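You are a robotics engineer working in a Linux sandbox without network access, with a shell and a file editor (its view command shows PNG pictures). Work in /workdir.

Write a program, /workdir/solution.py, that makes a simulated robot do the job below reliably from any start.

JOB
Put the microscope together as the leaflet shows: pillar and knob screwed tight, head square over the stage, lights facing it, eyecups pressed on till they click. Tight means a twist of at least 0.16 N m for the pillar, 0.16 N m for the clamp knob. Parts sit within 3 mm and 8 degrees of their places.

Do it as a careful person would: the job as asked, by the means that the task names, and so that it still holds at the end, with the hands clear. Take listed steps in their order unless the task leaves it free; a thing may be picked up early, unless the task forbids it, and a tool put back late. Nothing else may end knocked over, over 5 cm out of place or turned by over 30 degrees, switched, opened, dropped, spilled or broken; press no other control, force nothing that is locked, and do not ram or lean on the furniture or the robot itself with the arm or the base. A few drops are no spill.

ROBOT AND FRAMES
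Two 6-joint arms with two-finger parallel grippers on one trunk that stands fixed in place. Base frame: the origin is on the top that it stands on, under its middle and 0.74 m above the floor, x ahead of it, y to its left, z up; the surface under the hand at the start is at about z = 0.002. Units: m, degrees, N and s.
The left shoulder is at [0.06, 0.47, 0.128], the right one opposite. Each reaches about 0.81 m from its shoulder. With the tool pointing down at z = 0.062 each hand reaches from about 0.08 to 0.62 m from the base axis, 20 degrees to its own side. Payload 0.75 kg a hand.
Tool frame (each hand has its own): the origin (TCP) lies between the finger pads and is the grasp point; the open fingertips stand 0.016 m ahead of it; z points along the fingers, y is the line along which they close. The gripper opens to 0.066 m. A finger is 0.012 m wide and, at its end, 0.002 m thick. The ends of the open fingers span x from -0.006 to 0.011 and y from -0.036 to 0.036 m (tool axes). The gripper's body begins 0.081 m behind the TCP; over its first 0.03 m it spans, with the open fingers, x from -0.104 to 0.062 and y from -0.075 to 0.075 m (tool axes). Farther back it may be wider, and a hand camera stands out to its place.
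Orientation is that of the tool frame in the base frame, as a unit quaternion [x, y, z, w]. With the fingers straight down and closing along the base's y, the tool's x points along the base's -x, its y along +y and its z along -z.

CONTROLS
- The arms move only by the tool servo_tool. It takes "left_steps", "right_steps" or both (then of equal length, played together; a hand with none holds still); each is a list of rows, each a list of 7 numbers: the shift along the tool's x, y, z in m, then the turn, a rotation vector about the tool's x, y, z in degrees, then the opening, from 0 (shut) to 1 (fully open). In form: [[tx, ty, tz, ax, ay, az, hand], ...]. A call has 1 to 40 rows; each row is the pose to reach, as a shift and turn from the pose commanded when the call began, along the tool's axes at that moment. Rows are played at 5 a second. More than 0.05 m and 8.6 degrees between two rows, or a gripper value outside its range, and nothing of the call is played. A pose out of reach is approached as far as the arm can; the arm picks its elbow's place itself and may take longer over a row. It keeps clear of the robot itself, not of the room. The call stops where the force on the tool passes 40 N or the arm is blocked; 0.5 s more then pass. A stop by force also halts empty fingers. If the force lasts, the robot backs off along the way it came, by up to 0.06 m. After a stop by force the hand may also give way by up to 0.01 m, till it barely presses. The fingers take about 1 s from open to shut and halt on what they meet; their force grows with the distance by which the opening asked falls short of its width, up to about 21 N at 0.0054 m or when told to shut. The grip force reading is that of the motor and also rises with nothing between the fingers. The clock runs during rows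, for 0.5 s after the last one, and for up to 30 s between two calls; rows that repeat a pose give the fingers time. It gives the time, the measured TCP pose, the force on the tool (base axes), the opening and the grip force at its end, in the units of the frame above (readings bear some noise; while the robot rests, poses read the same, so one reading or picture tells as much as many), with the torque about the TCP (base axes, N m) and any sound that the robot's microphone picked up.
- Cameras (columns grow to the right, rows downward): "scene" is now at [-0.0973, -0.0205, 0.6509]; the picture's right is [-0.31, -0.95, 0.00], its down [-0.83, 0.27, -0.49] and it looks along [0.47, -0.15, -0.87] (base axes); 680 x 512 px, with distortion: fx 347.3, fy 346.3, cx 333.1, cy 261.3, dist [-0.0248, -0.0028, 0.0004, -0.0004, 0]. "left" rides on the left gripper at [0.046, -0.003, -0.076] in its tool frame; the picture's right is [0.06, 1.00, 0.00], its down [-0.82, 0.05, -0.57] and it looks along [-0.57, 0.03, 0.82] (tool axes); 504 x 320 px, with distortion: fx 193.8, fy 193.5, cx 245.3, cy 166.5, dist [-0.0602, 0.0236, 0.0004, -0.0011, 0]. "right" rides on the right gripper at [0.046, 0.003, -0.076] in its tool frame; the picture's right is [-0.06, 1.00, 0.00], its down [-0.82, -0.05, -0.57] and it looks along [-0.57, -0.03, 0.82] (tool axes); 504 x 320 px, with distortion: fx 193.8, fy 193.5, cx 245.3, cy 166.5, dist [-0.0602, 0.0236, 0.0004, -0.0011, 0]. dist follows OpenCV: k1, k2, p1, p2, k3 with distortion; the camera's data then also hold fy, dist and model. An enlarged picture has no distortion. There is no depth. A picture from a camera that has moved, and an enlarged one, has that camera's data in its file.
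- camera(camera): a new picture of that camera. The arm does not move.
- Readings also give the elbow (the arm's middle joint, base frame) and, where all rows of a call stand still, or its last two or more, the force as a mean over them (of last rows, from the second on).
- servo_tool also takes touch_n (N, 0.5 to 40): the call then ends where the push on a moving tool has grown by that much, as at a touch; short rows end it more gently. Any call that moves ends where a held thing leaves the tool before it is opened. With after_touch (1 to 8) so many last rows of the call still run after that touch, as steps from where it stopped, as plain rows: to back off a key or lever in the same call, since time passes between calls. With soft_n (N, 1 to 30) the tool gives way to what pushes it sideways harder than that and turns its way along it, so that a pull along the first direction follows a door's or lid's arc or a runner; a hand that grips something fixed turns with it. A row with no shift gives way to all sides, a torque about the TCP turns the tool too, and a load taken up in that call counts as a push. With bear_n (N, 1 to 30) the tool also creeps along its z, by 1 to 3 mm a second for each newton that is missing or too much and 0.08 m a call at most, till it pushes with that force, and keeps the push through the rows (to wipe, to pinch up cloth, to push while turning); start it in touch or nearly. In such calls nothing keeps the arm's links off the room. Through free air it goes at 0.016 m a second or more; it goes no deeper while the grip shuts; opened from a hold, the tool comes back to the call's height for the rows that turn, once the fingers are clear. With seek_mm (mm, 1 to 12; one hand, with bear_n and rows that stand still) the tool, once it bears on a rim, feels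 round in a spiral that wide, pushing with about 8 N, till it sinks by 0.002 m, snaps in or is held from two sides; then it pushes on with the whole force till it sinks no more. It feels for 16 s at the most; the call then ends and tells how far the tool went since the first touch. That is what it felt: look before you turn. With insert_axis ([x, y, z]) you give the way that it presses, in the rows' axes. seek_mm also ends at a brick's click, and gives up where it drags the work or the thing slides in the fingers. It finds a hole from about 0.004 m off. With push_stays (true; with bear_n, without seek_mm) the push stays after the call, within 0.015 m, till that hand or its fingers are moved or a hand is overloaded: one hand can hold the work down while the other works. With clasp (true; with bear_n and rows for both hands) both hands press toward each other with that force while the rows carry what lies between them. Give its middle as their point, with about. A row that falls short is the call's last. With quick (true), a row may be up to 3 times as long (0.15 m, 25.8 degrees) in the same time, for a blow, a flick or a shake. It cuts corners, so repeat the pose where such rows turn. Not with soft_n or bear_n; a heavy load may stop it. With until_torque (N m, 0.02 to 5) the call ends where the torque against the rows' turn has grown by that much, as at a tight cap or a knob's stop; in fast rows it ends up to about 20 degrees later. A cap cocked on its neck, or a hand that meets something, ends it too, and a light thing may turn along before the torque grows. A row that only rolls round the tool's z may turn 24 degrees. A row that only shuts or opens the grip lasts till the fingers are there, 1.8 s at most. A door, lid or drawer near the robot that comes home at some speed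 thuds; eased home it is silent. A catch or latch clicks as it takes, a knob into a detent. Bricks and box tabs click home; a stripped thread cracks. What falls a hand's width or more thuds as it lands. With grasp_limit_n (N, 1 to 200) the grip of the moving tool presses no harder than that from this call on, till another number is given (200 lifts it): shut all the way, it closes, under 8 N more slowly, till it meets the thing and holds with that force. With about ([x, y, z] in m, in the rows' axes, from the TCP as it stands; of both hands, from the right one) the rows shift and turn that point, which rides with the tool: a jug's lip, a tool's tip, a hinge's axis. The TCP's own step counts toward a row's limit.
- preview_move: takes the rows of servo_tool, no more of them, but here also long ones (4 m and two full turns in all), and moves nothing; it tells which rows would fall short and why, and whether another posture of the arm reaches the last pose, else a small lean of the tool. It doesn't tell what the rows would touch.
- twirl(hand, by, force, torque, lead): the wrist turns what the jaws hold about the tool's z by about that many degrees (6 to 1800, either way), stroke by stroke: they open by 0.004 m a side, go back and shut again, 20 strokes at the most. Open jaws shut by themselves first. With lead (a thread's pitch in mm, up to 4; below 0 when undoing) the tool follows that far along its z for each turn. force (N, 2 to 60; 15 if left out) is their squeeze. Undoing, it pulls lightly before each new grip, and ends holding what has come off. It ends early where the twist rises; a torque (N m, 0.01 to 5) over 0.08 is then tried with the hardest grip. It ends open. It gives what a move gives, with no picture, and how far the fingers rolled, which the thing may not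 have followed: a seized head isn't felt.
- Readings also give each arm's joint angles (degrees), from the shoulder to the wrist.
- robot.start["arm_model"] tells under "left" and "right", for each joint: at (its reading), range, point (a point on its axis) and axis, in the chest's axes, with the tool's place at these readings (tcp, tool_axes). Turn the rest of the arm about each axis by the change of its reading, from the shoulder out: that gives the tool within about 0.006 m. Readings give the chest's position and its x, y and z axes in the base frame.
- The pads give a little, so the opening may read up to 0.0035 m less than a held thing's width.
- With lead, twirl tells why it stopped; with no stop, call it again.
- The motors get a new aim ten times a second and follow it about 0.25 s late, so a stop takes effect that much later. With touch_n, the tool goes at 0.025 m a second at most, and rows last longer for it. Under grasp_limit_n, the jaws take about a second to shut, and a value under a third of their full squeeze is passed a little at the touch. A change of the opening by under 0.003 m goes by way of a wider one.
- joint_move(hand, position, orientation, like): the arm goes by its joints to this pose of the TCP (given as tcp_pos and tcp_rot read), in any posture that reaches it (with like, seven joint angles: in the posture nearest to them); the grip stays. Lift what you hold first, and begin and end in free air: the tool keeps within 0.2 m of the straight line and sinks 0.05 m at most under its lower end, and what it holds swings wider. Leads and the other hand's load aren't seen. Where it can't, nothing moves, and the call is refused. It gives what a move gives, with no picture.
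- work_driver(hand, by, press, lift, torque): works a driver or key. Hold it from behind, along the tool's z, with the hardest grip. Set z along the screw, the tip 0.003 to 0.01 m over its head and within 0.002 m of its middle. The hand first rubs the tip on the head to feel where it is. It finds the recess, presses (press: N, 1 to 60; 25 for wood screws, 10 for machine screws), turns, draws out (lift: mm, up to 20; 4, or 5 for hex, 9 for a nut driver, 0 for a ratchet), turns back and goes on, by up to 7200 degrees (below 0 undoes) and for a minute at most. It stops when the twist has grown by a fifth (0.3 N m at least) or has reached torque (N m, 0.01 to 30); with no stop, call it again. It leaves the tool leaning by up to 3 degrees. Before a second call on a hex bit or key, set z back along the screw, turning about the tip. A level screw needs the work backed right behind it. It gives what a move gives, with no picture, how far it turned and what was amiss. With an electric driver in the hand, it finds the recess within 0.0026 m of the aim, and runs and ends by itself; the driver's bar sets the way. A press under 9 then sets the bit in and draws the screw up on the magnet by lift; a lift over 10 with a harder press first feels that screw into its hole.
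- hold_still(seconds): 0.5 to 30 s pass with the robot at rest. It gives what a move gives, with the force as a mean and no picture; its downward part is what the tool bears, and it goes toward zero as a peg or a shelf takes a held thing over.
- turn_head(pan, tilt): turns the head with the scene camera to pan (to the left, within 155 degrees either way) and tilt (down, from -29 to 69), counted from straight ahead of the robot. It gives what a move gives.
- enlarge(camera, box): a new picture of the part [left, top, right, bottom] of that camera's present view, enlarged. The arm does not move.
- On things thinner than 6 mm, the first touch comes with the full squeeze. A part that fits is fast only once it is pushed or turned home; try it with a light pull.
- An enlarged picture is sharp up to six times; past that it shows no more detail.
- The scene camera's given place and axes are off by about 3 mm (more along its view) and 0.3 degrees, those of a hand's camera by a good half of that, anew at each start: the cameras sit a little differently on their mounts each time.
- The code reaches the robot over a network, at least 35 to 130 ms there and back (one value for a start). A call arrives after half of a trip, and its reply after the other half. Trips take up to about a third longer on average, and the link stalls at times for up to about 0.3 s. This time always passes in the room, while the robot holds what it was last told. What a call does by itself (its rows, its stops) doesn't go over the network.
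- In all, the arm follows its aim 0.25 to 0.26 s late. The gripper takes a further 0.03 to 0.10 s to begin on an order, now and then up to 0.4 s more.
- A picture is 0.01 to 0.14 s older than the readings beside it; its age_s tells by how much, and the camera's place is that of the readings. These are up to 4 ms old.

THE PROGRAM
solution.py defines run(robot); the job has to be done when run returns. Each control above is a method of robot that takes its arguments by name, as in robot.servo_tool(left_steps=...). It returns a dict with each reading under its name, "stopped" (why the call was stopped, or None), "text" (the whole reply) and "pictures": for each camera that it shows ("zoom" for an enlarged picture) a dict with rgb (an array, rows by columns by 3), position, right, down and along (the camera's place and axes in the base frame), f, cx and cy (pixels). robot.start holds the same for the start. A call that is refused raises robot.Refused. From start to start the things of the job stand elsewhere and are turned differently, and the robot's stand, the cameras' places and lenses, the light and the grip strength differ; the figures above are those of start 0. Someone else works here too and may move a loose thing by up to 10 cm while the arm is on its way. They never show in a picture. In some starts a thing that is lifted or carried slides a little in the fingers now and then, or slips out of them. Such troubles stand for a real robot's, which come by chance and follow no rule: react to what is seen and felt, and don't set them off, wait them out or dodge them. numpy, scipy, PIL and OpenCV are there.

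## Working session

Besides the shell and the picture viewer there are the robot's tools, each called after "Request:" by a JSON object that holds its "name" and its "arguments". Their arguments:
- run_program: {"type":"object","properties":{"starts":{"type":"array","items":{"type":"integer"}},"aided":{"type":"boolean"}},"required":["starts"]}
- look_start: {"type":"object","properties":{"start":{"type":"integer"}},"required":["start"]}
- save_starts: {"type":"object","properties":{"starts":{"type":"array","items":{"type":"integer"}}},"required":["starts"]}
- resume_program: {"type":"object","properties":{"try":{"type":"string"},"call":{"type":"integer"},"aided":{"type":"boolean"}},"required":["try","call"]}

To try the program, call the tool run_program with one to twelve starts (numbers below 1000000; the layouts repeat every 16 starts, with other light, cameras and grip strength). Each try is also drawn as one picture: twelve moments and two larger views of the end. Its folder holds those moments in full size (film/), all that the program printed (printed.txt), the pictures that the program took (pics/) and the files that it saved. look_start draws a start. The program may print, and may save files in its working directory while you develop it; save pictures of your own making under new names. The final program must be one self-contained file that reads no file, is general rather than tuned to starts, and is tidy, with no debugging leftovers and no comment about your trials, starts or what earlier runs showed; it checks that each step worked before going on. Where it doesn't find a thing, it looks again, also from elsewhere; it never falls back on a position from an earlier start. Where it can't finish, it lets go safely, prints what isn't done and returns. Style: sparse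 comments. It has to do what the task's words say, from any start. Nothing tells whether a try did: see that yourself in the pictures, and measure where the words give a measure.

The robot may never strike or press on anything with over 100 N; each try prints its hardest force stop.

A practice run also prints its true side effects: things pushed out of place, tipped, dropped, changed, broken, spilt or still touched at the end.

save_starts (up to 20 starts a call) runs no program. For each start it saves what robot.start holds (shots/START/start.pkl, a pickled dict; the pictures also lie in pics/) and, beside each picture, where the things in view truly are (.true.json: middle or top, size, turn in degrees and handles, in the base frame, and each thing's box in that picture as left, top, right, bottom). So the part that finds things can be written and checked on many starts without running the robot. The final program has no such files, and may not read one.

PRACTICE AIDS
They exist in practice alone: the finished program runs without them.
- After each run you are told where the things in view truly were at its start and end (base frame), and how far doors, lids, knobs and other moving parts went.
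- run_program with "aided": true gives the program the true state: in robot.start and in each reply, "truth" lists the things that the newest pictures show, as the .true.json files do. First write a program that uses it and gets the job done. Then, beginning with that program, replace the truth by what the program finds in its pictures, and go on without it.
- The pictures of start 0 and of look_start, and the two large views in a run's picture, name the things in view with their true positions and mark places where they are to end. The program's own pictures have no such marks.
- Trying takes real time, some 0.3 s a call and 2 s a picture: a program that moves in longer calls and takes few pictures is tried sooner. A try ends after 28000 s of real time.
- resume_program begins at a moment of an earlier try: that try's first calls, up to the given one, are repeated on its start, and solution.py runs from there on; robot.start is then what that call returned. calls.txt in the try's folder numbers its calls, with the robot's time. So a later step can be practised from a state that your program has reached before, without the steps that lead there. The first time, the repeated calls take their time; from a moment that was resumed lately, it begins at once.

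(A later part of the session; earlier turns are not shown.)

```bash
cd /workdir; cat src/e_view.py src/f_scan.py
```

```text
# ---------------------------------------------------------------- pictures

def ramp(x, zero, one):
    return np.clip((x - zero) / (one - zero), 0, 1)


def camera_pose(picture):
    u, _, vt = np.linalg.svd(np.column_stack([picture['right'], picture['down'], picture['along']]))
    return pose(u @ vt, picture['position'])


def white_of(picture):
    rgb = picture['rgb'][::3, ::3].reshape(-1, 3).astype(float)
    grey = rgb[np.ptp(rgb, axis=1) < 0.17 * rgb.max(1)]
    level_ = grey.sum(1)
    return np.median(grey[level_ > 0.85 * np.percentile(level_, 97)], axis=0)


def likeness(rgb):
    """How well white-balanced colours fit each of the materials, from 0 to 1."""
    r, g, b = rgb[..., 0], rgb[..., 1], rgb[..., 2]
    high, low = np.maximum(np.maximum(r, g), b), np.minimum(np.minimum(r, g), b)
    tint = (high - low) / (high + 0.1)
    black = ramp(high, 0.58, 0.36) * ramp(high - low, 0.15, 0.07)
    blue = ramp((b - r) / (b + 0.1), 0.1, 0.22) * ramp((b - g) / (b + 0.1), 0.0, 0.08)
    steel = ramp(high, 0.15, 0.3) * (0.4 + 0.6 * ramp(tint, 0.5, 0.3))
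    white = ramp(high, 0.3, 0.5) * ramp(tint, 0.4, 0.25)
    grey = ramp(high, 0.75, 0.55) * ramp(high - low, 0.14, 0.07)
    wood = ramp((r - b) / (r + 0.1), 0.2, 0.35)
    return np.stack([blue, black, grey, wood, white, steel, black, np.ones_like(r)], -1)


def view_of(picture, camera, white):
    rgb, f, centre = picture['rgb'], picture['f'], vec(picture['cx'], picture['cy'])
    if picture.get('dist') is not None:
        lens = [np.array([[f, 0, centre[0]], [0, fy, centre[1]], [0, 0, 1]]) for fy in (picture.get('fy', f), f)]
        rgb = cv2.undistort(rgb, lens[0], np.asarray(picture['dist'], float), None, lens[1])
    return View(cv2.GaussianBlur((rgb / white).astype(np.float32), (0, 0), 0.7), f, centre, camera)


class View:
    """A white-balanced picture without distortion, and the camera that took it."""

    def __init__(self, rgb, f, centre, camera):
        self.rgb, self.f, self.centre, self.camera = rgb, f, centre, camera
        self.K = np.array([[f, 0, centre[0]], [0, f, centre[1]], [0, 0, 1]])
        self.size, self.robot_then = vec(rgb.shape[1], rgb.shape[0]), None

    @property
    def eye(self):
        return self.camera.T[:3, 3]

    def scene(self, body, others):
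        """The body and what may hide it; an earlier picture shows the robot as it stood then."""
        if self.robot_then:
            others = [b for b in others if b.kind] + self.robot_then
        return [body] + [b for b in others if b is not body]

    def project(self, points):
        c = apply(inv(self.camera.T), points)
        return self.centre + self.f * c[..., :2] / np.maximum(c[..., 2:], 1e-3)

    def rays(self, pixels):
        xy = (pixels - self.centre) / self.f
        return unit(np.concatenate([xy, np.ones_like(xy[..., :1])], -1)) @ self.camera.T[:3, :3].T

    def shows(self, pixels, border=3):
        return np.all((pixels >= border) & (pixels < self.size - 1 - border), -1)

    def sample(self, pixels):
        p = pixels.astype(np.float32)
        return cv2.remap(self.rgb, p[..., 0], p[..., 1], cv2.INTER_LINEAR, borderMode=cv2.BORDER_REPLICATE)

    def scale(self, point):
        """Pixels to the metre at that point."""
        return self.f / max(apply(inv(self.camera.T), point)[2], 0.02)


class Outline:
    """Points on the edges of a body that a view should show, with the material on either side."""

    def __init__(self, view, body, others=(), spacing=6.0, most=350):
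        self.view, self.body = view, body
        T, eye, mesh = body.T, view.eye, body.mesh
        edges = mesh.outline(apply(inv(T), eye))
        ends = apply(T, mesh.points[edges])
        pixels = view.project(ends)
        ahead = np.all((ends - eye) @ view.camera.T[:3, 2] > 0.01, 1)
        ahead &= np.all((pixels.max(1) > 0) & (pixels.min(1) < view.size), 1)
        along = pixels[:, 1] - pixels[:, 0]
        length = np.minimum(np.linalg.norm(along, axis=1), view.size[0]) * ahead
        total = np.r_[0, np.cumsum(length)]
        marks = np.arange(0.5, total[-1], max(spacing, total[-1] / most))
        k = np.searchsorted(total, marks) - 1
        share = ((marks - total[k]) / length[k])[:, None]
        points = ends[k, 0] * (1 - share) + ends[k, 1] * share
        at, normal = view.project(points), unit(along[k]) @ np.array([[0, 1], [-1, 0]])
        rays = view.rays(np.concatenate([at, at - 1.5 * normal, at + 1.5 * normal]))
        depth, colour, face, who = (a.reshape((3, -1) + a.shape[1:]) for a in cast(view.scene(body, others), eye, rays))
        distance = np.linalg.norm(points - eye, axis=1)
        keep = view.shows(at) & (depth[0] > distance - 0.6 * MM)
        keep &= np.all((who[1:] <= 0) | (depth[1:] > distance - 3 * MM), 0)
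        same = colour[1] == colour[2]
        with np.errstate(invalid='ignore'):
            smooth = (np.sum(face[1] * face[2], 1) > 0.85) & (np.abs(depth[1] - depth[2]) < 3 * MM)
        keep &= ~(same & (smooth | (colour[1] == NOTHING)))
        self.edges, self.share = edges[k][keep], share[keep]
        self.local, self.at, self.normal = apply(inv(T), points[keep]), at[keep], normal[keep]
        self.sides = np.where(colour[1:, keep] == ROBOT, BLACK, colour[1:, keep])
        self.faint = self.sides[0] == self.sides[1]
        self.outward = ((who[1] == 0) * 1.0 - (who[2] == 0))[keep]

    def search(self, reach):
        """Finds up to four likely edges along each point's normal."""
        steps = np.arange(-int(reach) - 4, int(reach) + 5)
        n = len(self.at)
        self.offsets, self.weights = np.zeros((n, 4)), np.zeros((n, 4))
        if not n:
            return
        line = self.at[:, None] + steps[:, None] * self.normal[:, None]
        side = self.normal[:, None, ::-1] * vec(-1.2, 1.2)
        rgb = (self.view.sample(line - side) + self.view.sample(line) + self.view.sample(line + side)) / 3
        slope = np.linalg.norm(rgb[:, 2:] - rgb[:, :-2], axis=2)
        before, here, after = slope[:, 1:-3], slope[:, 2:-2], slope[:, 3:-1]
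        i, j = np.nonzero((here > before) & (here >= after) & self.view.shows(line[:, 3:-3], 1))
        a, b = (rgb[i, j] + rgb[i, j + 1]) / 2, (rgb[i, j + 5] + rgb[i, j + 6]) / 2
        weight = np.zeros(here.shape)
        weight[i, j] = edge_weight(a, b, here[i, j], self.sides[0][i], self.sides[1][i])
        offset = steps[3:-3] + 0.5 * (before - after) / np.minimum(before - 2 * here + after, -1e-6)
        best = np.argsort(-weight * np.exp(-0.3 * (steps[3:-3] / reach) ** 2), 1)[:, :4]
        self.offsets, self.weights = np.take_along_axis(offset, best, 1), np.take_along_axis(weight, best, 1)

    def match(self, width):
        """Each point's way to its edge in pixels, and the trust in it."""
        now = np.sum((self.view.project(apply(self.body.T, self.local)) - self.at) * self.normal, 1)
        way = self.offsets - now[:, None]
        w = self.weights ** 2 * np.exp(-0.5 * (way / width) ** 2)
        total = w.sum(1)
        return (w * way).sum(1) / (total + 1e-9), total / (total + 0.15) * np.where(self.faint, 0.4, 1)

    def support(self, width):
        """How many of the clear edge points were found, and how many there are."""
        return ramp(self.match(width)[1][~self.faint], 0.1, 0.6).sum(), int((~self.faint).sum())


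def edge_weight(a, b, slope, first, second):
    k = np.arange(len(a))
    like_a, like_b = likeness(a), likeness(b)
    same = first == second
    contrast = slope / (0.25 + (a + b).mean(1) / 2)
    weight = ramp(contrast, 0.015, np.where(same, 0.15, 0.25)) ** 0.7
    weight *= (0.1 + 0.9 * like_a[k, first]) * (0.1 + 0.9 * like_b[k, second])
    rise = (b - a).mean(1) / (slope + 1e-6)
    dark = (first == BLACK) * 1.0 - (second == BLACK)
    weight *= np.where(dark == 0, 1, ramp(rise * dark, -0.1, 0.25))
    for material in (BLUE, BLACK, WOOD):
        weight *= 1 - 0.6 * ~same * ((first == material) * like_b[:, material] + (second == material) * like_a[:, material])
    return weight


def slopes(outline, bodies):
    """Pixels that each outline point moves along its normal, for a shift and turn of each body."""
    view = outline.view
    C = view.camera.T
    points = apply(outline.body.T, outline.local)
    c = apply(inv(C), points)
    n = outline.normal
    g = np.column_stack([n, -np.sum(n * c[:, :2], 1) / c[:, 2]]) * (view.f / c[:, 2:]) @ C[:3, :3].T
    J = np.zeros((len(points), 6 * len(bodies)))
    for k, body in enumerate(bodies):
        sign = outline.body.rides_on(body) * 1.0 - view.camera.rides_on(body)
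        if sign:
            J[:, 6 * k:6 * k + 6] = sign * np.column_stack([g, np.cross(points - body.T[:3, 3], g)])
    return J


def doubt(mm, degrees, axes=None, pivot=np.zeros(3)):
    """Information matrix of a pose known to so many mm and degrees, along the axes and about a pivot off its origin."""
    sigma = np.r_[np.broadcast_to(mm, 3) * MM, np.radians(np.broadcast_to(degrees, 3))]
    A = np.kron(np.eye(2), np.eye(3) if axes is None else axes[:3, :3])
    A[3:] += np.cross(pivot, A[:3].T).T
    return A @ np.diag(sigma ** -2.0) @ A.T


def fit(views, bodies, free, others=(), reaches=(6, 2.5, 1.2), priors=None, most=350):
    """Moves the free bodies (a dict of their information matrices) till the outlines lie on the pictures' edges.

    Reaches are in mm. Returns the share of the outlines that was found, and the covariance of the free poses."""
    movers = list(free)
    start = {b: (priors or {}).get(b, b.local) for b in movers}
    scene = list(bodies) + [b for b in others if b not in bodies]
    for reach in reaches:
        outlines = [Outline(v, b, scene, most=most) for v in views for b in bodies]
        for o in outlines:
            o.scale = o.view.scale(o.body.middle) * MM
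            o.reach = float(np.clip(reach * o.scale, 3, 70))
            o.search(o.reach)
        for width in (0.6, 0.5, 0.4, 0.3, 0.25, 0.2):
            H, rhs = np.zeros((6 * len(movers),) * 2), np.zeros(6 * len(movers))
            for k, b in enumerate(movers):
                s = slice(6 * k, 6 * k + 6)
                H[s, s] = free[b]
                rhs[s] = free[b] @ gap(b.T, start[b] if b.parent is None else b.parent.T @ start[b])
            for o in outlines:
                if len(o.at):
                    blur = max(width * o.reach, 0.9)
                    way, trust = o.match(blur)
                    J = slopes(o, movers)
                    w = trust / (1.0 + (0.3 * o.scale) ** 2 + (0.7 * blur) ** 2)
                    swell = w * o.outward / np.sqrt(w @ o.outward ** 2 + (0.3 + 0.15 * o.scale) ** -2)
                    H += J.T @ (J * w[:, None]) - np.outer(swell @ J, swell @ J)
                    rhs += J.T @ (w * way) - (swell @ J) * (swell @ way)
            step = np.linalg.solve(H, rhs) if movers else ()
            locals_ = []
            for k, b in enumerate(movers):
                T = moved(b.T, step[6 * k:6 * k + 6])
                locals_.append(T if b.parent is None else inv(b.parent.T) @ T)
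            for b, local in zip(movers, locals_):
                b.local = local
    found, sought = np.sum([o.support(max(1.2, 0.35 * o.scale)) for o in outlines], 0)
    return found / (sought + 5), np.linalg.inv(H)


# ---------------------------------------------------------------- finding parts

MAP_SCALE = 1100
DOWN = np.column_stack([-EY, -EX, -EZ])


def map_of(views, area):
    """The views of one camera, joined as if it had looked straight down at the area (x0, x1, y0, y1)."""
    x0, x1, y0, y1 = area
    eye = views[0].eye
    size = int((y1 - y0) * MAP_SCALE), int((x1 - x0) * MAP_SCALE)
    top = View(np.zeros((size[1], size[0], 3), np.float32), eye[2] * MAP_SCALE,
               vec(y1 - eye[1], x1 - eye[0]) * MAP_SCALE, Body(local=pose(DOWN, eye)))
    top.seen = np.zeros(size[::-1], bool)
    for view in views:
        H = view.K @ view.camera.T[:3, :3].T @ DOWN @ np.linalg.inv(top.K)
        rgb, seen = (cv2.warpPerspective(a, H, size, flags=cv2.INTER_LINEAR | cv2.WARP_INVERSE_MAP)
                     for a in (view.rgb, np.ones(view.rgb.shape[:2], np.float32)))
        seen = seen > 0.999
        top.rgb[seen] = rgb[seen]
        top.seen |= seen
    return top


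def edge_maps(top):
    """For each material and each of 16 directions, how well an edge of it shows near each pixel."""
    gx, gy = (cv2.Sobel(top.rgb, -1, *d) / 4 for d in ((1, 0), (0, 1)))
    xx, yy, xy = (np.sum(a * b, 2) for a, b in ((gx, gx), (gy, gy), (gx, gy)))
    slope = np.sqrt((xx + yy + np.hypot(xx - yy, 2 * xy)) / 2) * cv2.erode(top.seen.astype(np.uint8), np.ones((7, 7)))
    v, u = np.nonzero(slope > 0.04)
    turn = np.arctan2(2 * xy[v, u], (xx - yy)[v, u]) / 2
    at, normal = np.column_stack([u, v]), np.column_stack([np.cos(turn), np.sin(turn)])
    pick = lambda a, k: a[tuple(np.clip(np.round(at + k * normal), 0, top.size - 1).astype(int).T[::-1])]
    ridge = slope[v, u] >= np.maximum(pick(slope, 1), pick(slope, -1))
    sides = pick(top.rgb, -2.3)[ridge], pick(top.rgb, 2.3)[ridge]
    v, u, turn = v[ridge], u[ridge], turn[ridge] * 8 / np.pi
    maps = np.zeros((ROBOT, 16) + slope.shape, np.uint8)
    for material in range(ROBOT):
        for flip in (0, 1):
            weight = edge_weight(sides[flip], sides[1 - flip], slope[v, u], np.full(len(v), material), np.full(len(v), NOTHING))
            for k in (-1, 0, 1):
                way = np.round(turn).astype(int) + k
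                maps[material, (way + 8 * flip) % 16, v, u] = 255 * weight * ramp(np.abs(way - turn), 1.6, 0.7)
        for layer in maps[material]:
            layer[:] = np.maximum(cv2.dilate(layer, np.ones((3, 3))), cv2.dilate(layer, np.ones((7, 7))) // 4 * 3)
    return maps


def scan(top, maps, kind, ups, area, floor, most):
    """The likeliest poses of a part in the area, from laying its outline over the edge maps."""
    mesh, eye = MESHES[kind], top.eye
    step = 0.003 if mesh.radius < 0.05 else 0.004
    x, y = np.meshgrid(np.arange(area[0], area[1], step), np.arange(area[2], area[3], step))
    spots = ((eye[1] - y) + 1j * (eye[0] - x)).ravel().astype(np.complex64)
    probe = View(np.empty((4000, 4000, 0)), top.f, vec(2000, 2000), top.camera)
    height, width = maps.shape[2:]
    band = np.round(np.abs(spots) / (0.25 * eye[2]) - 0.5)
    found = []
    for up in ups:
        still = kind in ROUND and abs(up[2]) == 1
        yaws = [0] if still else np.linspace(0, 360, int(np.clip(900 * mesh.radius, 24, 80)), endpoint=False)
        for b in np.unique(band):
            radius, here = (b + 0.5) * 0.25 * eye[2], spots[band == b]
            far, outward = np.abs(here), here / (np.abs(here) + 1e-9)
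            turn = np.angle(here) * 8 / np.pi
            for yaw in yaws:
                body = Body(mesh, resting(kind, up, yaw, eye[:2] - (0, radius), floor))
                o = Outline(probe, body, spacing=3, most=120)
                k = np.flatnonzero(~o.faint)
                k = k[np.argsort(np.arange(len(k)) * 0.618 % 1)]
                points = apply(body.T, o.local[k]) - eye
                offset = (-points[:, 1] - radius - 1j * points[:, 0]).astype(np.complex64)
                gain = (-top.f / points[:, 2]).astype(np.float32)
                way = np.arctan2(o.normal[k, 1], o.normal[k, 0]) * 8 / np.pi + 8 * (o.sides[0, k] > o.sides[1, k]) + 32.5
                material = o.sides[:, k].min(0)
                alive, total = np.arange(len(here)), np.zeros(len(here))
                for part, need in ((slice(0, 5), 0.25), (slice(5, 16), 0.35), (slice(16, None), 0.4)):
                    p = (far[alive, None] + offset[part]) * gain[part] * outward[alive, None]
                    u = np.clip(p.real + top.centre[0] + 0.5, 0, width - 1).astype(int)
                    v = np.clip(p.imag + top.centre[1] + 0.5, 0, height - 1).astype(int)
                    total[alive] += maps[material[part], (turn[alive, None] + way[part]).astype(int) & 15, v, u].sum(1)
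                    alive = alive[total[alive] > need * 255 * min(part.stop or len(k), len(k))]
                for i in alive[np.argsort(-total[alive])[:40]]:
                    found.append((total[i] / 255 / len(k), up, yaw - turn[i] * 22.5, eye[:2] - (here[i].imag, here[i].real)))
    poses = []
    for _, up, yaw, at in sorted(found, key=lambda f: -f[0])[:1500]:
        T = resting(kind, up, yaw, at, floor)
        if all(apart(kind, T, other) > 0.012 for other in poses):
            poses.append(T)
            if len(poses) == most:
                break
    return poses


def apart(kind, A, B):
    """How far the farthest point of a part moves from one pose to the other."""
    points = MESHES[kind].points[::7]
    if kind in ROUND:
        points = points * EZ
    return float(np.linalg.norm(apply(A, points) - apply(B, points), axis=1).max())


def colour_share(view, body, others):
    """How much of the body's visible surface has its proper colour, and how much of it is in view."""
    points = apply(body.T, body.mesh.skin[::max(1, len(body.mesh.skin) // 300)])
    at = view.project(points)
    rays = view.rays(at)
    _, colour, _, who = cast(view.scene(body, others), view.eye, rays)
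    mine = (who == 0) & view.shows(at)
    if not mine.any():
        return 0.0, 0.0
    return float(likeness(view.sample(at[None, mine])[0])[np.arange(mine.sum()), colour[mine]].mean()), float(mine.mean())


def quality(view, body, others):
    """From 0 to 1: how well the view bears out that the body is where it is thought to be."""
    o = Outline(view, body, others, spacing=4)
    if len(o.at) < 12:
        return 0.0
    width = max(1.2, 0.4 * view.scale(body.middle) * MM)
    o.search(3 * width)
    found = ramp(o.match(width)[1] / np.where(o.faint, 0.4, 1), 0.1, 0.7)
    weight = np.where(o.faint, 0.3, 1)
    colours, visible = colour_share(view, body, others)
    return float(found @ weight / (weight.sum() + 2) * ramp(colours, 0.3, 0.85) * ramp(visible, -0.5, 0.6))


def lying_doubt(body):
    """What is known of a part's pose from its lying on the table, or on something low."""
    if abs(body.T[2, 2]) < 0.9:
        along = unit(body.T[:3, 2] * (1, 1, 0) + 1e-6)
        return doubt((6, 6, 2), (25, 6, 20), np.column_stack([along, np.cross(EZ, along), EZ]))
    tilt = 1.5 if body.kind in ROUND else 0.3
    return doubt((6, 6, 0.7), (tilt, tilt, 20))


def detect(top, wanted, known, area, ups=USUAL, floor=0.001, guesses=()):
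    """Bodies for the wanted kinds, the plainest ones first."""
    maps, offers = edge_maps(top), []
    for kind in dict.fromkeys(wanted):
        poses = scan(top, maps, kind, ups.get(kind, []), area, floor, 24 if kind == 'light' else 8)
        for T in poses + [T for k, T in guesses if k == kind]:
            body = Body(MESHES[kind], T, kind=kind)
            body.guessed = not any(T is P for P in poses)
            fit([top], [body], {body: lying_doubt(body)}, known, (4, 2.5, 1.5), most=150)
            offers.append(body)
    wanted, bodies = list(wanted), []
    while offers:
        others = known + bodies
        scores = [quality(top, b, others) for b in offers]
        best = offers[int(np.argmax([s * (1 + 2 * b.mesh.radius) for s, b in zip(scores, offers)]))]
        best.score = scores[offers.index(best)]
        if best.score < 0.45:
            break
        offers.remove(best)
        if not any(overlap(best, b) for b in others if b.kind == best.kind or not best.guessed):
            bodies.append(best)
            wanted.remove(best.kind)
        offers = [b for b in offers if b.kind in wanted]
    return bodies


def overlap(a, b):
    """Whether two bodies claim the same room."""
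    if norm(a.middle - b.middle) > a.mesh.radius + b.mesh.radius:
        return False
    if a.mesh.radius > b.mesh.radius:
        a, b = b, a
    near = cKDTree(apply(b.T, b.mesh.skin)).query(apply(a.T, a.mesh.skin))[0]
    return np.mean(near < 0.004) > (0.3 if a.kind != 'light' or b.kind == 'light' else 0.5)
```

```bash
cd /workdir; cat src/g_arm.py
```

```text
# ---------------------------------------------------------------- the arms

WIDEST = 0.066
PLAY = vec(0.32, 0.46, 0.53, 0.21, 0.11, 0.33)  # degrees by which friction keeps each joint behind its aim
STIFFNESS = 2000  # N for each m by which the aim lies too deep
SAG = vec(0, -0.65, -0.55, 0.1, 0, 0)


class Trouble(Exception):
    pass


def zoom_box(view, points, border):
    at = view.project(points)
    low, high = np.maximum(at.min(0) - border, 0), np.minimum(at.max(0) + border, view.size)
    return [int(v) for v in np.r_[low, high]] if np.all(high - low > 12) else None


class Eye(Body):
    """One of the robot's cameras, on the head or on an arm."""

    def __init__(self, robot, name, picture, arm=None):
        super().__init__(parent=arm and arm.hand)
        self.robot, self.name, self.arm = robot, name, arm
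        self.T, self.white = camera_pose(picture), white_of(picture)
        self.lens, self.mount = view_of(picture, self, self.white), self.local

    def view(self, balance=False):
        picture = self.robot.camera(camera=self.name)['pictures'][self.name]
        if balance:
            self.white = white_of(picture)
        if self.arm:
            self.arm.note(camera_pose(picture) @ inv(self.mount), self.arm.q)
        return view_of(picture, self, self.white)

    def zoom(self, points, border=8):
        """A list with an enlarged view of the points, or with none if they are out of sight."""
        box = zoom_box(self.lens, points, border)
        return [view_of(self.robot.enlarge(camera=self.name, box=box)['pictures']['zoom'], self, self.white)] if box else []

    def tiles(self, box, across, down):
        us, vs = np.linspace(box[0], box[2], across + 1), np.linspace(box[1], box[3], down + 1)
        pairs = [np.array([[us[i], vs[j]], [us[i + 1], vs[j + 1]]]) for i in range(across) for j in range(down)]
        return [view for pair in pairs for view in self.zoom(self.lens.eye + self.lens.rays(pair), 3)]


class Arm:
    """An arm, with a running estimate of how its true joints and hand differ from their readings."""

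    def __init__(self, robot, side):
        self.robot, self.side = robot, side
        self.hand = Body(PALM)
        self.fingers = [Body(mesh, parent=self.hand) for mesh in FINGERS]
        self.error = np.zeros(12)
        self.spread = np.diag(np.r_[1.2, 1.2, 1.5, 2.2, 2.5, 2.5, [3 * MM] * 3, [0.006] * 3] ** 2)
        self.q, self.held, self.grasp, self.opening = None, None, None, WIDEST
        self.calibrated, self.clicked, self.drags = False, False, []
        self.read(robot.start)
        self.aim, self.play = self.q, PLAY
        self.eye = Eye(robot, side, robot.start['pictures'][side], self)

    @property
    def T(self):
        return self.hand.T

    def true(self, q):
        return moved(chain(self.side, q + self.error[:6])[0], self.error[6:])

    def reach(self, poses, margin=1.0):
        """The readings at which the hand truly has these poses; NaN where it can't."""
        q = joints_for(self.side, rot(-self.error[9:]) @ poses[..., :3, :3], poses[..., :3, 3] - self.error[6:9]) - self.error[:6]
        good = np.all((q > LIMITS[:, 0] + margin) & (q < LIMITS[:, 1] - margin), -1) & (q[..., 4] > 8)
        return np.where(good[..., None], q, np.nan)

    def joints(self, T, margin=1.0):
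        q = self.reach(T, margin)
        return None if np.isnan(q).any() else q

    def near(self, T):
        q = self.joints(T, -5)
        if q is None:
            raise Trouble(f'the {self.side} arm does not reach')
        return q

    def note(self, T, q):
        """Takes up a reading of the tool's pose, with joint angles that are near it."""
        weight = np.repeat([1 / (0.1 * MM), 1 / 0.001], 3)
        J = weight[:, None] * jacobian(self.side, q)
        q = q + np.linalg.solve(J.T @ J + np.eye(6) / 0.3 ** 2, J.T @ (weight * gap(chain(self.side, q)[0], T)))
        if self.q is not None:
            travel = np.abs(q - self.q)
            self.spread += np.diag(np.r_[0.03 ** 2 * (travel + travel.mean()), np.repeat([0.1 * MM, 0.0002], 3) ** 2 * (travel.sum() + 10)])
        self.q, self.hand.T = q, self.true(q)

    def read(self, reply):
        value = lambda name: reply[f'{self.side}_{name}']
        self.note(pose(Rotation.from_quat(value('tcp_rot')).as_matrix(), value('tcp_pos')),
                  np.delete(value('joint angles'), 2) * MIRROR[self.side])
        self.width, self.force, self.torque = value('grip_width'), vec(*value('force')), vec(*value('torque'))
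        for finger, sign in zip(self.fingers, (1, -1)):
            finger.local = shift(0, sign * self.width / 2, 0)
        return reply

    def slopes(self):
        return np.hstack([jacobian(self.side, self.q + self.error[:6]), np.eye(6)])

    def doubt(self):
        A = self.slopes()
        return np.linalg.inv(A @ self.spread @ A.T)

    def learn(self, covariance):
        """Takes up the hand's pose as the pictures have just shown it."""
        A, seen = self.slopes(), self.T
        before = A @ self.spread @ A.T
        gain = self.spread @ A.T @ np.linalg.inv(before)
        self.error += gain @ gap(self.true(self.q), seen)
        self.error[6:] += gap(self.true(self.q), seen)
        self.spread += gain @ (covariance + np.linalg.inv(doubt(0.4, 0.12)) - before) @ gain.T

    def links(self):
        """Bodies that enclose the upper arm, the forearm and the hand."""
        places = chain(self.side, self.q)[1]
        return [Body(LINK, pose(swing(EZ, b - a), a)) for a, b in zip(places[1:3], places[2:4])] + [self.hand] + self.fingers

    def servo(self, rows, **options):
        reply = self.read(self.robot.servo_tool(**{self.side + '_steps': [[float(v) for v in row] for row in rows]}, **options))
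        self.clicked |= any(f'heard: {sound}' in reply['text'] for sound in ('snap', 'click'))
        if 'commanded pose is now the measured' in reply['text']:
            self.aim = self.q - SAG
        return reply

    def stay(self, rows=1, **options):
        return self.servo([[0] * 6 + [self.opening / WIDEST]] * rows, **options)

    def grip(self, opening, newtons=200):
        self.opening = min(opening, WIDEST)
        self.stay(2, grasp_limit_n=newtons)

    def press(self, newtons, rows=5, **options):
        """Pushes straight down."""
        now, lower = (chain(self.side, q)[0] for q in (self.q, self.near(raised(self.T, -0.01))))
        axis = now[:3, :3].T @ unit(lower[:3, 3] - now[:3, 3])
        reply = self.stay(rows, bear_n=newtons, insert_axis=[float(v) for v in axis], **options)
        sunk = self.near(raised(self.T, -newtons / STIFFNESS))
        if not reply['stopped']:
            self.aim = sunk + np.clip(8 * (sunk - self.q), -self.play, self.play)

    def relax(self):
        """Takes the aim back to where the arm stands, so that it presses on nothing."""
        step = inv(chain(self.side, self.aim + SAG)[0]) @ chain(self.side, self.q + SAG)[0]
        self.aim = self.q
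        self.servo([np.r_[step[:3, 3], np.degrees(rotvec(step)), self.opening / WIDEST] * np.r_[[s] * 6, 1] for s in (0.5, 1)])

    def roll(self, to, stride=23, **options):
        """Turns the last joint to that angle; tells whether something stopped it."""
        steps = np.linspace(0, to - self.aim[5], int(abs(to - self.aim[5]) / stride) + 2)[1:]
        stopped = self.servo([[0, 0, 0, 0, 0, a, self.opening / WIDEST] for a in steps], **options)['stopped']
        self.aim = np.r_[self.aim[:5], self.q[5]]
        return bool(stopped)

    def twist(self, degrees):
        """Turns a little further, and gives the twist on the held part, without the wrist's own drag."""
        self.servo([[0, 0, 0, 0, 0, degrees, self.opening / WIDEST]])
        self.aim = self.aim + np.r_[0, 0, 0, 0, 0, degrees]
        return self.torque[2] - np.clip(np.median(self.drags or [0.1]), 0.04, 0.2)

    def follow(self, path, touching=False):
        """Plays joint angles, a row each, aiming ahead of the joints' friction."""
        while len(path):
            part, path = path[:20], path[20:]
            start, before, rows, play = self.q, self.q, [], self.play
            lead = old_lead = np.clip(self.aim - self.q, -play, play)
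            origin = inv(chain(self.side, self.aim + SAG)[0])
            for q in part:
                lead = np.clip(lead + 8 * (q - before), -play, play)
                step, before, self.aim = origin @ chain(self.side, q + lead + SAG)[0], q, q + lead
                rows.append(np.r_[step[:3, 3], np.degrees(rotvec(step)), self.opening / WIDEST])
            reply = self.servo(rows)
            if reply['stopped']:
                raise Trouble(f'the {self.side} arm was stopped: {reply["stopped"]}')
            if not touching:
                if np.abs(before - start).max() < 2:
                    beyond = np.clip((self.q - before) * np.sign(lead), -0.2, 0.2) * (np.abs(lead - old_lead) > 1.5 * play)
                    self.play = np.clip(play - 0.2 * beyond, 0.4 * PLAY, 1.4 * PLAY)
                driven = (np.abs(self.q - start) > 0.25) & (np.abs(lead) == play)
                self.aim = self.q + np.where(driven, np.sign(lead) * self.play, np.clip(self.aim - self.q, -self.play, self.play))

    def paced(self, stations, stride):
        """Rows through the joint angles of the stations, with a gentle start and end."""
        fine = np.concatenate([np.linspace(a, b, int(np.abs(b - a).max() / 4) + 2) for a, b in zip(stations, stations[1:])])
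        poses = [chain(self.side, q)[0] for q in fine]
        steps = np.array([gap(a, b) for a, b in zip(poses, poses[1:])])
        cost = np.maximum(np.linalg.norm(steps[:, :3], axis=1) / stride, np.degrees(np.linalg.norm(steps[:, 3:], axis=1)) / 6.5)
        way = np.r_[0, np.cumsum(cost + 1e-9)]
        speeds = np.r_[0.5, np.ones(int(way[-1])), 0.5] if way[-1] > 0.2 else np.ones(1)
        marks = np.cumsum(speeds) / speeds.sum() * way[-1]
        return np.column_stack([np.interp(marks, way, column) for column in fine.T])

    def line(self, A, B, margin=1.0):
        """Joint angles along the straight line between two poses, or None."""
        d = gap(A, B)
        stations = [self.joints(moved(A, d * s), margin) for s in np.linspace(0, 1, int(norm(d[:3]) / 0.015) + 2)]
        if any(q is None for q in stations) or np.abs(np.diff(stations, axis=0)).max() > 45:
            return None
        return stations

    def glide(self, T, stride=0.015, touching=False):
        stations = self.line(self.T, T, -5)
        if stations is None:
            raise Trouble(f'the {self.side} arm has no straight way')
        self.follow(self.paced([self.q] + stations[1:], stride), touching)

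    def settle(self, T, mm=0.8, point=np.zeros(3)):
        """Brings a point that rides on the hand to its place."""
        for tries in range(6):
            miss = apply(T, point) - apply(self.T, point)
            slack = mm * (1 + 0.1 * tries)
            if norm(miss * (1, 1, 0.6)) < slack * MM and np.degrees(norm(gap(self.T, T)[3:])) < max(slack, 0.8):
                break
            self.glide(T)
```

```bash
cd /workdir; cat src/h_plan.py
```

```text
# ---------------------------------------------------------------- planning

TABLE, TIP, STEEPEST = 0.002, 16.0, 62
FINGER_DOTS = [np.vstack([p[p[:, 2] > -0.02], q[q[:, 2] <= -0.02]]) for p, q in ((m.skin, m.dots(6 * MM)) for m in FINGERS)]
PALM_DOTS = PALM.dots(11 * MM)
ROBOT_DOTS = Mesh(
    piece([(50, 0), (50, 20), (28, 20), (28, 600)], ROBOT),
    *[piece([(105, 0), (105, 25), (68, 25), (68, 170), (0, 170)], ROBOT, shift(1000 * p * (1, 1, 0))) for p in SHOULDER.values()]).dots(6 * MM)

# Where each part may be pinched: the point (mm), the width there, the way across, how far the tips may pass the point, and a cost.
PINCHES = {
    'plate': [((0, 0, 6), 59.6, EY, (3.0,), 0)],
    'light': [((0, 0, z), 15.6, EX, (7.0, 4.5, 2.5), cost) for z, cost in ((23, 0), (27, 0.15), (19, 0.3))]
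    + [((0, 0, 45), 5.6, EX, (4.5, 2.5), 3), ((0, 0, 4), 9.5, EX, (4.5, 2.5), 3.5)],
    'pillar': [((0, 0, 83), 30, EY, (13.0,), 0), ((0, 0, 62), 30, EY, (10.0, 7.0), 0.15)],
    'bracket': [((0, 74, 30), 31.6, EX, (10.0,), 0), ((0, 60, 22), 42.4, EZ, (10.0,), 3)],
    'knob': [((0, 0, 17.5), 33.2, EY, (10.0,), 0)],
    'head': [((0, 0, 66), 55, EY, (6.5,), 0), ((0, 0, 30), 48.6, EX, (8.0,), 3)],
    'eyepiece': [((0, 0, 27), 29.4, EY, (6.0,), 0)],
    'eyecup': [((0, 0, 14), 38, EY, (8.0,), 0)],
}
SCREWED = ('pillar', 'knob')
MAKESHIFT = 3


class Grasp:
    def __init__(self, mesh, point, width, closing, lean, depth, cost, play):
        self.point, self.closing, self.lean, self.depth, self.cost = vec(*point), closing, lean, depth, cost
        self.width, self.opening = width * MM, min(width * MM + play, WIDEST)
        self.tool = self.frame(closing)
        x, _, z = apply(inv(self.tool), mesh.points).T
        self.standoff = max(0.04, 0.03 - z[np.abs(x) < 0.022].min(initial=0))

    def frame(self, closing):
        R = tool_axes(rot(closing, self.lean) @ (EX if abs(closing[2]) == 1 else -EZ), closing)
        return pose(R, (self.point - R @ (0.3, 0, TIP - self.depth)) * MM)

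    def tool_at(self, part):
        """The tool's pose for the part as it now lies, with the fingertips clear of what it lies on."""
        closing = self.closing
        if part.kind in ROUND + ('light',) and abs(part.T[2, 2]) < 0.9:
            across = unit(np.cross(part.T[2, :3], EZ))
            closing = across * np.sign(across @ closing)
        T = part.T @ self.frame(closing)
        short = lowest(part) + 1.5 * MM - apply(T, finger_dots(self.opening))[:, 2].min()
        return backed(T, max(short, 0) / -T[2, 2])


def lowest(body):
    return apply(body.T, body.mesh.points)[:, 2].min()


def grasps(part, cramped=False):
    """The ways to hold a part as it lies; the cramped ones open less and take it anywhere."""
    def closings(way):
        if part.kind == 'light':
            across = unit(np.cross(part.T[2, :3], EZ))
            return [across, -across] if part.T[2, 2] < 0.9 else [level(a) for a in range(0, 360, 45)]
        return [way] if part.kind in ROUND else [way, -way]

    options = [Grasp(part.mesh, point, width, closing, lean, depth, cost + 0.25 * k + 0.6 * (play < 0.016), play)
               for point, width, way, depths, cost in PINCHES[part.kind] if cramped or cost < MAKESHIFT
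               for k, depth in enumerate(depths) for closing in closings(way) for play in (0.016, 0.009)[:1 + cramped]
               for lean in np.arange(-180, 180, 15 if cramped else 7.5)]
    tree = cKDTree(part.mesh.skin)

    def fits(grasp):
        hand = np.vstack([finger_dots(grasp.width + extra) for extra in (0.005, 0.016)] + [PALM_DOTS])
        hand = np.vstack([apply(backed(grasp.tool, d), hand) for d in (0, 0.012, 0.024)])
        hand = hand[np.all((hand > tree.mins - 2 * MM) & (hand < tree.maxes + 2 * MM), 1)]
        return tree.query(hand, distance_upper_bound=2 * MM)[0].min(initial=1) > 1.6 * MM

    downs = [-T[2, :3] for T in twins(part.kind, part.T)[:2]]
    return [g for g in options if min(abs(g.lean) - 30, *(angle(g.tool[:3, 2], down) for down in downs)) < STEEPEST and fits(g)]


def finger_dots(width):
    return np.vstack([dots + sign * EY * width / 2 for dots, sign in zip(FINGER_DOTS, (1, -1))])


def twins(kind, T):
    """The poses in which a part looks just the same."""
    if kind not in ROUND:
        return [T, T @ pose(rot(EZ, 180))] if kind == 'head' else [T]
    if abs(T[2, 2]) > 0.9:
        return [T @ pose(rot(EZ, a)) for a in range(0, 360, 15)]
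    return [T @ pose(rot(EZ, heading(T[2, :3]) + a)) for a in (0, 180)]


def backed(T, distance):
    return T @ shift(0, 0, -distance)


def raised(T, height):
    return shift(0, 0, height) @ T


class Room:
    """Tells how far a hand and its load stay from everything else."""

    def __init__(self, bodies, walls, watcher, shunned=()):
        self.watcher, self.shunned = watcher, shunned
        dots = np.vstack([walls, ROBOT_DOTS] + [apply(b.T, b.mesh.skin) for b in bodies])
        self.tree, roof = cKDTree(dots, 32, balanced_tree=False), np.full((256, 256), -1.0)
        np.maximum.at(roof, self.cells(dots), dots[:, 2])
        self.roofs = {k: cv2.dilate(roof, np.ones((2 * k + 1,) * 2)) for k in (2, 3, 9, 16)}

    @staticmethod
    def cells(points):
        return tuple((points[:, :2].T * 100 + 128).astype(int))

    def free(self, points, cm=3):
        """The least distance from the points to anything, up to so many cm."""
        most = cm / 100
        points = points[points[:, 2] < self.roofs[cm][self.cells(points)] + most]
        for some in points[::12], points:
            most = self.tree.query(some, distance_upper_bound=most)[0].min(initial=most)
        return most

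    def around(self, arm, q, widths, floor=TABLE):
        """The clearance of the fingers, and of the rest of the arm."""
        T, places, _ = chain(arm.side, q + arm.error[:6])
        T = moved(T, arm.error[6:])
        fingers, palm = apply(T, np.vstack([finger_dots(w) for w in widths])), apply(T, PALM_DOTS)
        forearm = self.free(np.linspace(places[2], places[3], 10), 9) - 0.05
        return (self.free(fingers, 2) if fingers[:, 2].min() > floor + 1.4 * MM else 0.0,
                min(self.free(palm, 3) - 0.004, palm[:, 2].min() - TABLE, forearm))


def posture_costs(arm, grasp, poses):
    """How awkward it is for the arm to hold a part in these poses."""
    T = poses @ grasp.tool
    tilt = np.degrees(np.arccos(np.clip(-T[..., 2, 2], -1, 1)))
    if tilt.min() > STEEPEST:
        return tilt + np.inf
    q = arm.reach(np.array([T, backed(T, grasp.standoff), raised(T, 0.045)]), 6)
    cost = (tilt / 40) ** 2 + 0.3 * (q[0, ..., 3] / 90) ** 2 + 0.3 * (q[0, ..., 5] / 150) ** 4
    cost += 3 * ramp(q[..., 4].min(0), 35, 10) + 3 * ramp(q[..., 2].min(0), 40, 15)
    return np.where((tilt < STEEPEST) & (np.ptp(q, axis=0).max(-1) < 45), cost, np.inf)


class Site:
    """The poses that a part may have at one end of a move, and what it costs an arm to hold it there."""

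    def __init__(self, room, part, poses):
        self.room, self.poses = room, np.array(poses)
        self.floor, self.bounds, self.costs = lowest(Body(part.mesh, poses[0])), {}, {}

    def postures(self, arm, grasp):
        if (arm, grasp) not in self.bounds:
            self.bounds[arm, grasp] = posture_costs(arm, grasp, self.poses)
        return self.bounds[arm, grasp]

    def crowding(self, arm, grasp, T):
        stances = [(T, (grasp.opening, (grasp.opening + grasp.width) / 2, grasp.width))]
        stances += [(way(T, d), (grasp.opening,)) for way, far in ((backed, grasp.standoff), (raised, 0.035)) for d in (0.015, far)]
        fingers = rest = np.inf
        for P, widths in stances:
            q = arm.joints(P)
            fingers, rest = np.minimum((fingers, rest), (0, 0) if q is None else self.room.around(arm, q, widths, self.floor))
            if fingers < 1.8 * MM or rest < 6 * MM:
                return np.inf
        sights = apply(T, np.array([[x, y, 0.012] for x in (-0.012, 0.012) for y in (-0.012, 0.012)]))
        hidden = np.mean(cast([Body(PALM, T)], self.room.watcher, unit(sights - self.room.watcher))[3] >= 0)
        failed = sum(norm(d[:3]) < 0.02 and norm(d[3:]) < 0.5 for d in (gap(T, P) for P in self.room.shunned))
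        return 3 * ramp(fingers, 8 * MM, 1 * MM) ** 2 + 3 * ramp(rest, 22 * MM, 5 * MM) ** 2 + 0.8 * hidden + 1.5 * failed

    def best(self, arm, grasp):
        """The least cost, and the part's pose for it."""
        if (arm, grasp) not in self.costs:
            bounds, best = self.postures(arm, grasp), (np.inf, None)
            for k in np.argsort(bounds):
                if bounds[k] >= best[0] - 0.1:
                    break
                best = min(best, (bounds[k] + self.crowding(arm, grasp, self.poses[k] @ grasp.tool), self.poses[k]), key=lambda b: b[0])
            self.costs[arm, grasp] = best
        return self.costs[arm, grasp]


class Anywhere:
    """The site of a part that is in the hand already, or that has no further goal."""

    def postures(self, arm, grasp):
        return np.zeros(1)

    def best(self, arm, grasp):
        return 0.0, None


class Move:
    def __init__(self, cost=np.inf, arm=None, grasp=None, start=None, end=None):
        self.cost, self.arm, self.grasp, self.start, self.end = cost, arm, grasp, start, end


def best_move(start, end, holds, limit=np.inf):
    """The cheapest of the holds (an arm and a grasp each) for taking a part from one site to the other."""
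    best = Move(limit)
    holds = [hold for hold in holds if start.postures(*hold).min() < limit]
    bounds = [hold[1].cost + start.postures(*hold).min() + end.postures(*hold).min() for hold in holds]
    for k in np.argsort(bounds):
        if bounds[k] >= best.cost - 0.1:
            break
        arm, grasp = holds[k]
        first, A = start.best(arm, grasp)
        if grasp.cost + first + end.postures(arm, grasp).min() < best.cost:
            second, B = end.best(arm, grasp)
            best = min(best, Move(grasp.cost + first + second, arm, grasp, A, B), key=lambda m: m.cost)
    return best if best.arm else Move()


def best_detour(room, part, start, end, stops, holds_in, holds_out, limit=30):
    """The cost of the cheapest way by one of the stops (a cost and its poses each), and the move to that stop."""
    if not stops:
        return np.inf, Move()
    poses = np.array([T for _, twin in stops for T in twin])
    firsts = np.cumsum([0] + [len(twin) for _, twin in stops[:-1]])
    bounds, usable = np.array([cost for cost, _ in stops]), []
    for site, holds in (start, holds_in), (end, holds_out):
        bound = np.full(len(stops), np.inf)
        usable.append([])
        for arm, grasp in sorted(holds, key=lambda hold: hold[1].cost + site.postures(*hold).min()):
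            if site.postures(arm, grasp).min() < limit:
                here = grasp.cost + np.minimum.reduceat(posture_costs(arm, grasp, poses), firsts)
                if np.any(here + site.postures(arm, grasp).min() < np.minimum(bound + 1, limit)) and site.best(arm, grasp)[0] < limit:
                    bound = np.minimum(bound, here + site.best(arm, grasp)[0])
                    usable[-1].append((arm, grasp))
        bounds = bounds + bound
    best = (limit, Move())
    for k in np.argsort(bounds)[:60]:
        if bounds[k] >= best[0] - 0.5:
            break
        stop, left = Site(room, part, stops[k][1]), best[0] - stops[k][0]
        onward = best_move(stop, end, usable[1], left).cost
        first = best_move(start, stop, usable[0], left - onward)
        if first.arm:
            best = (stops[k][0] + first.cost + onward, first)
    return best if best[1].arm else (np.inf, Move())


def lying_up(part):
    """What will point up when the part is put on its side, much as it lies."""
    up = part.T[2, :3] * (1, 1, 0) if part.kind == 'light' else EX
    ups = [unit(up + 1e-9) * np.cos(a) + EZ * np.sin(a) for a in np.radians(np.arange(-25, 26))]
    return min(ups, key=lambda u: part.mesh.middle * EZ @ u - (part.mesh.points @ u).min())


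def route(room, arm, T, load):
    """Joint stations from where the arm is to a pose, lifted as far as it takes to pass everything."""
    end, best = arm.joints(T), (0.0, None)
    if end is None:
        raise Trouble(f'the {arm.side} arm does not reach')

    def above(P, height):
        Q = raised(P, max(height - P[2, 3], 0))
        inward = unit((SHOULDER[arm.side] - P[:3, 3]) * (1, 1, 0))
        for pull in np.arange(0, 0.2, 0.02):
            q = arm.joints(shift(inward * pull) @ Q)
            if q is not None and q[2] > 22 or pull == 0 and height <= P[2, 3]:
                return q
        return None

    def clearance(q):
        clear = min(room.around(arm, q, (max(arm.opening, arm.width),)))
        P = arm.true(q)
        points = apply(P, np.vstack([load, [0, arm.width / 2, TIP * MM]]))
        return min(clear, room.free(points), points[:, 2].min() - TABLE)

    ends = [(arm.T, clearance(arm.q)), (T, clearance(end))]
    for height in np.r_[0, np.arange(min(arm.T[2, 3], T[2, 3]) + 0.03, 0.45, 0.035)]:
        stations = [arm.q, above(arm.T, height), above(T, height), end]
        if any(q is None for q in stations) or max(np.abs(stations[k] - stations[k + 1]).max() for k in (0, 2)) > 100:
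            continue
        share = 1.0
        for q in arm.paced(stations, 0.02):
            place = arm.true(q)[:3, 3]
            need = min([0.018] + [0.7 * clear + 0.2 * norm(place - P[:3, 3]) for P, clear in ends])
            share = min(share, clearance(q) / max(need, 1e-4))
            if share < best[0]:
                break
        if share >= 1:
            return stations
        best = max(best, (share, stations), key=lambda b: b[0])
    if best[0] < 0.5:
        raise Trouble(f'the {arm.side} arm has no clear way')
    return best[1]
```

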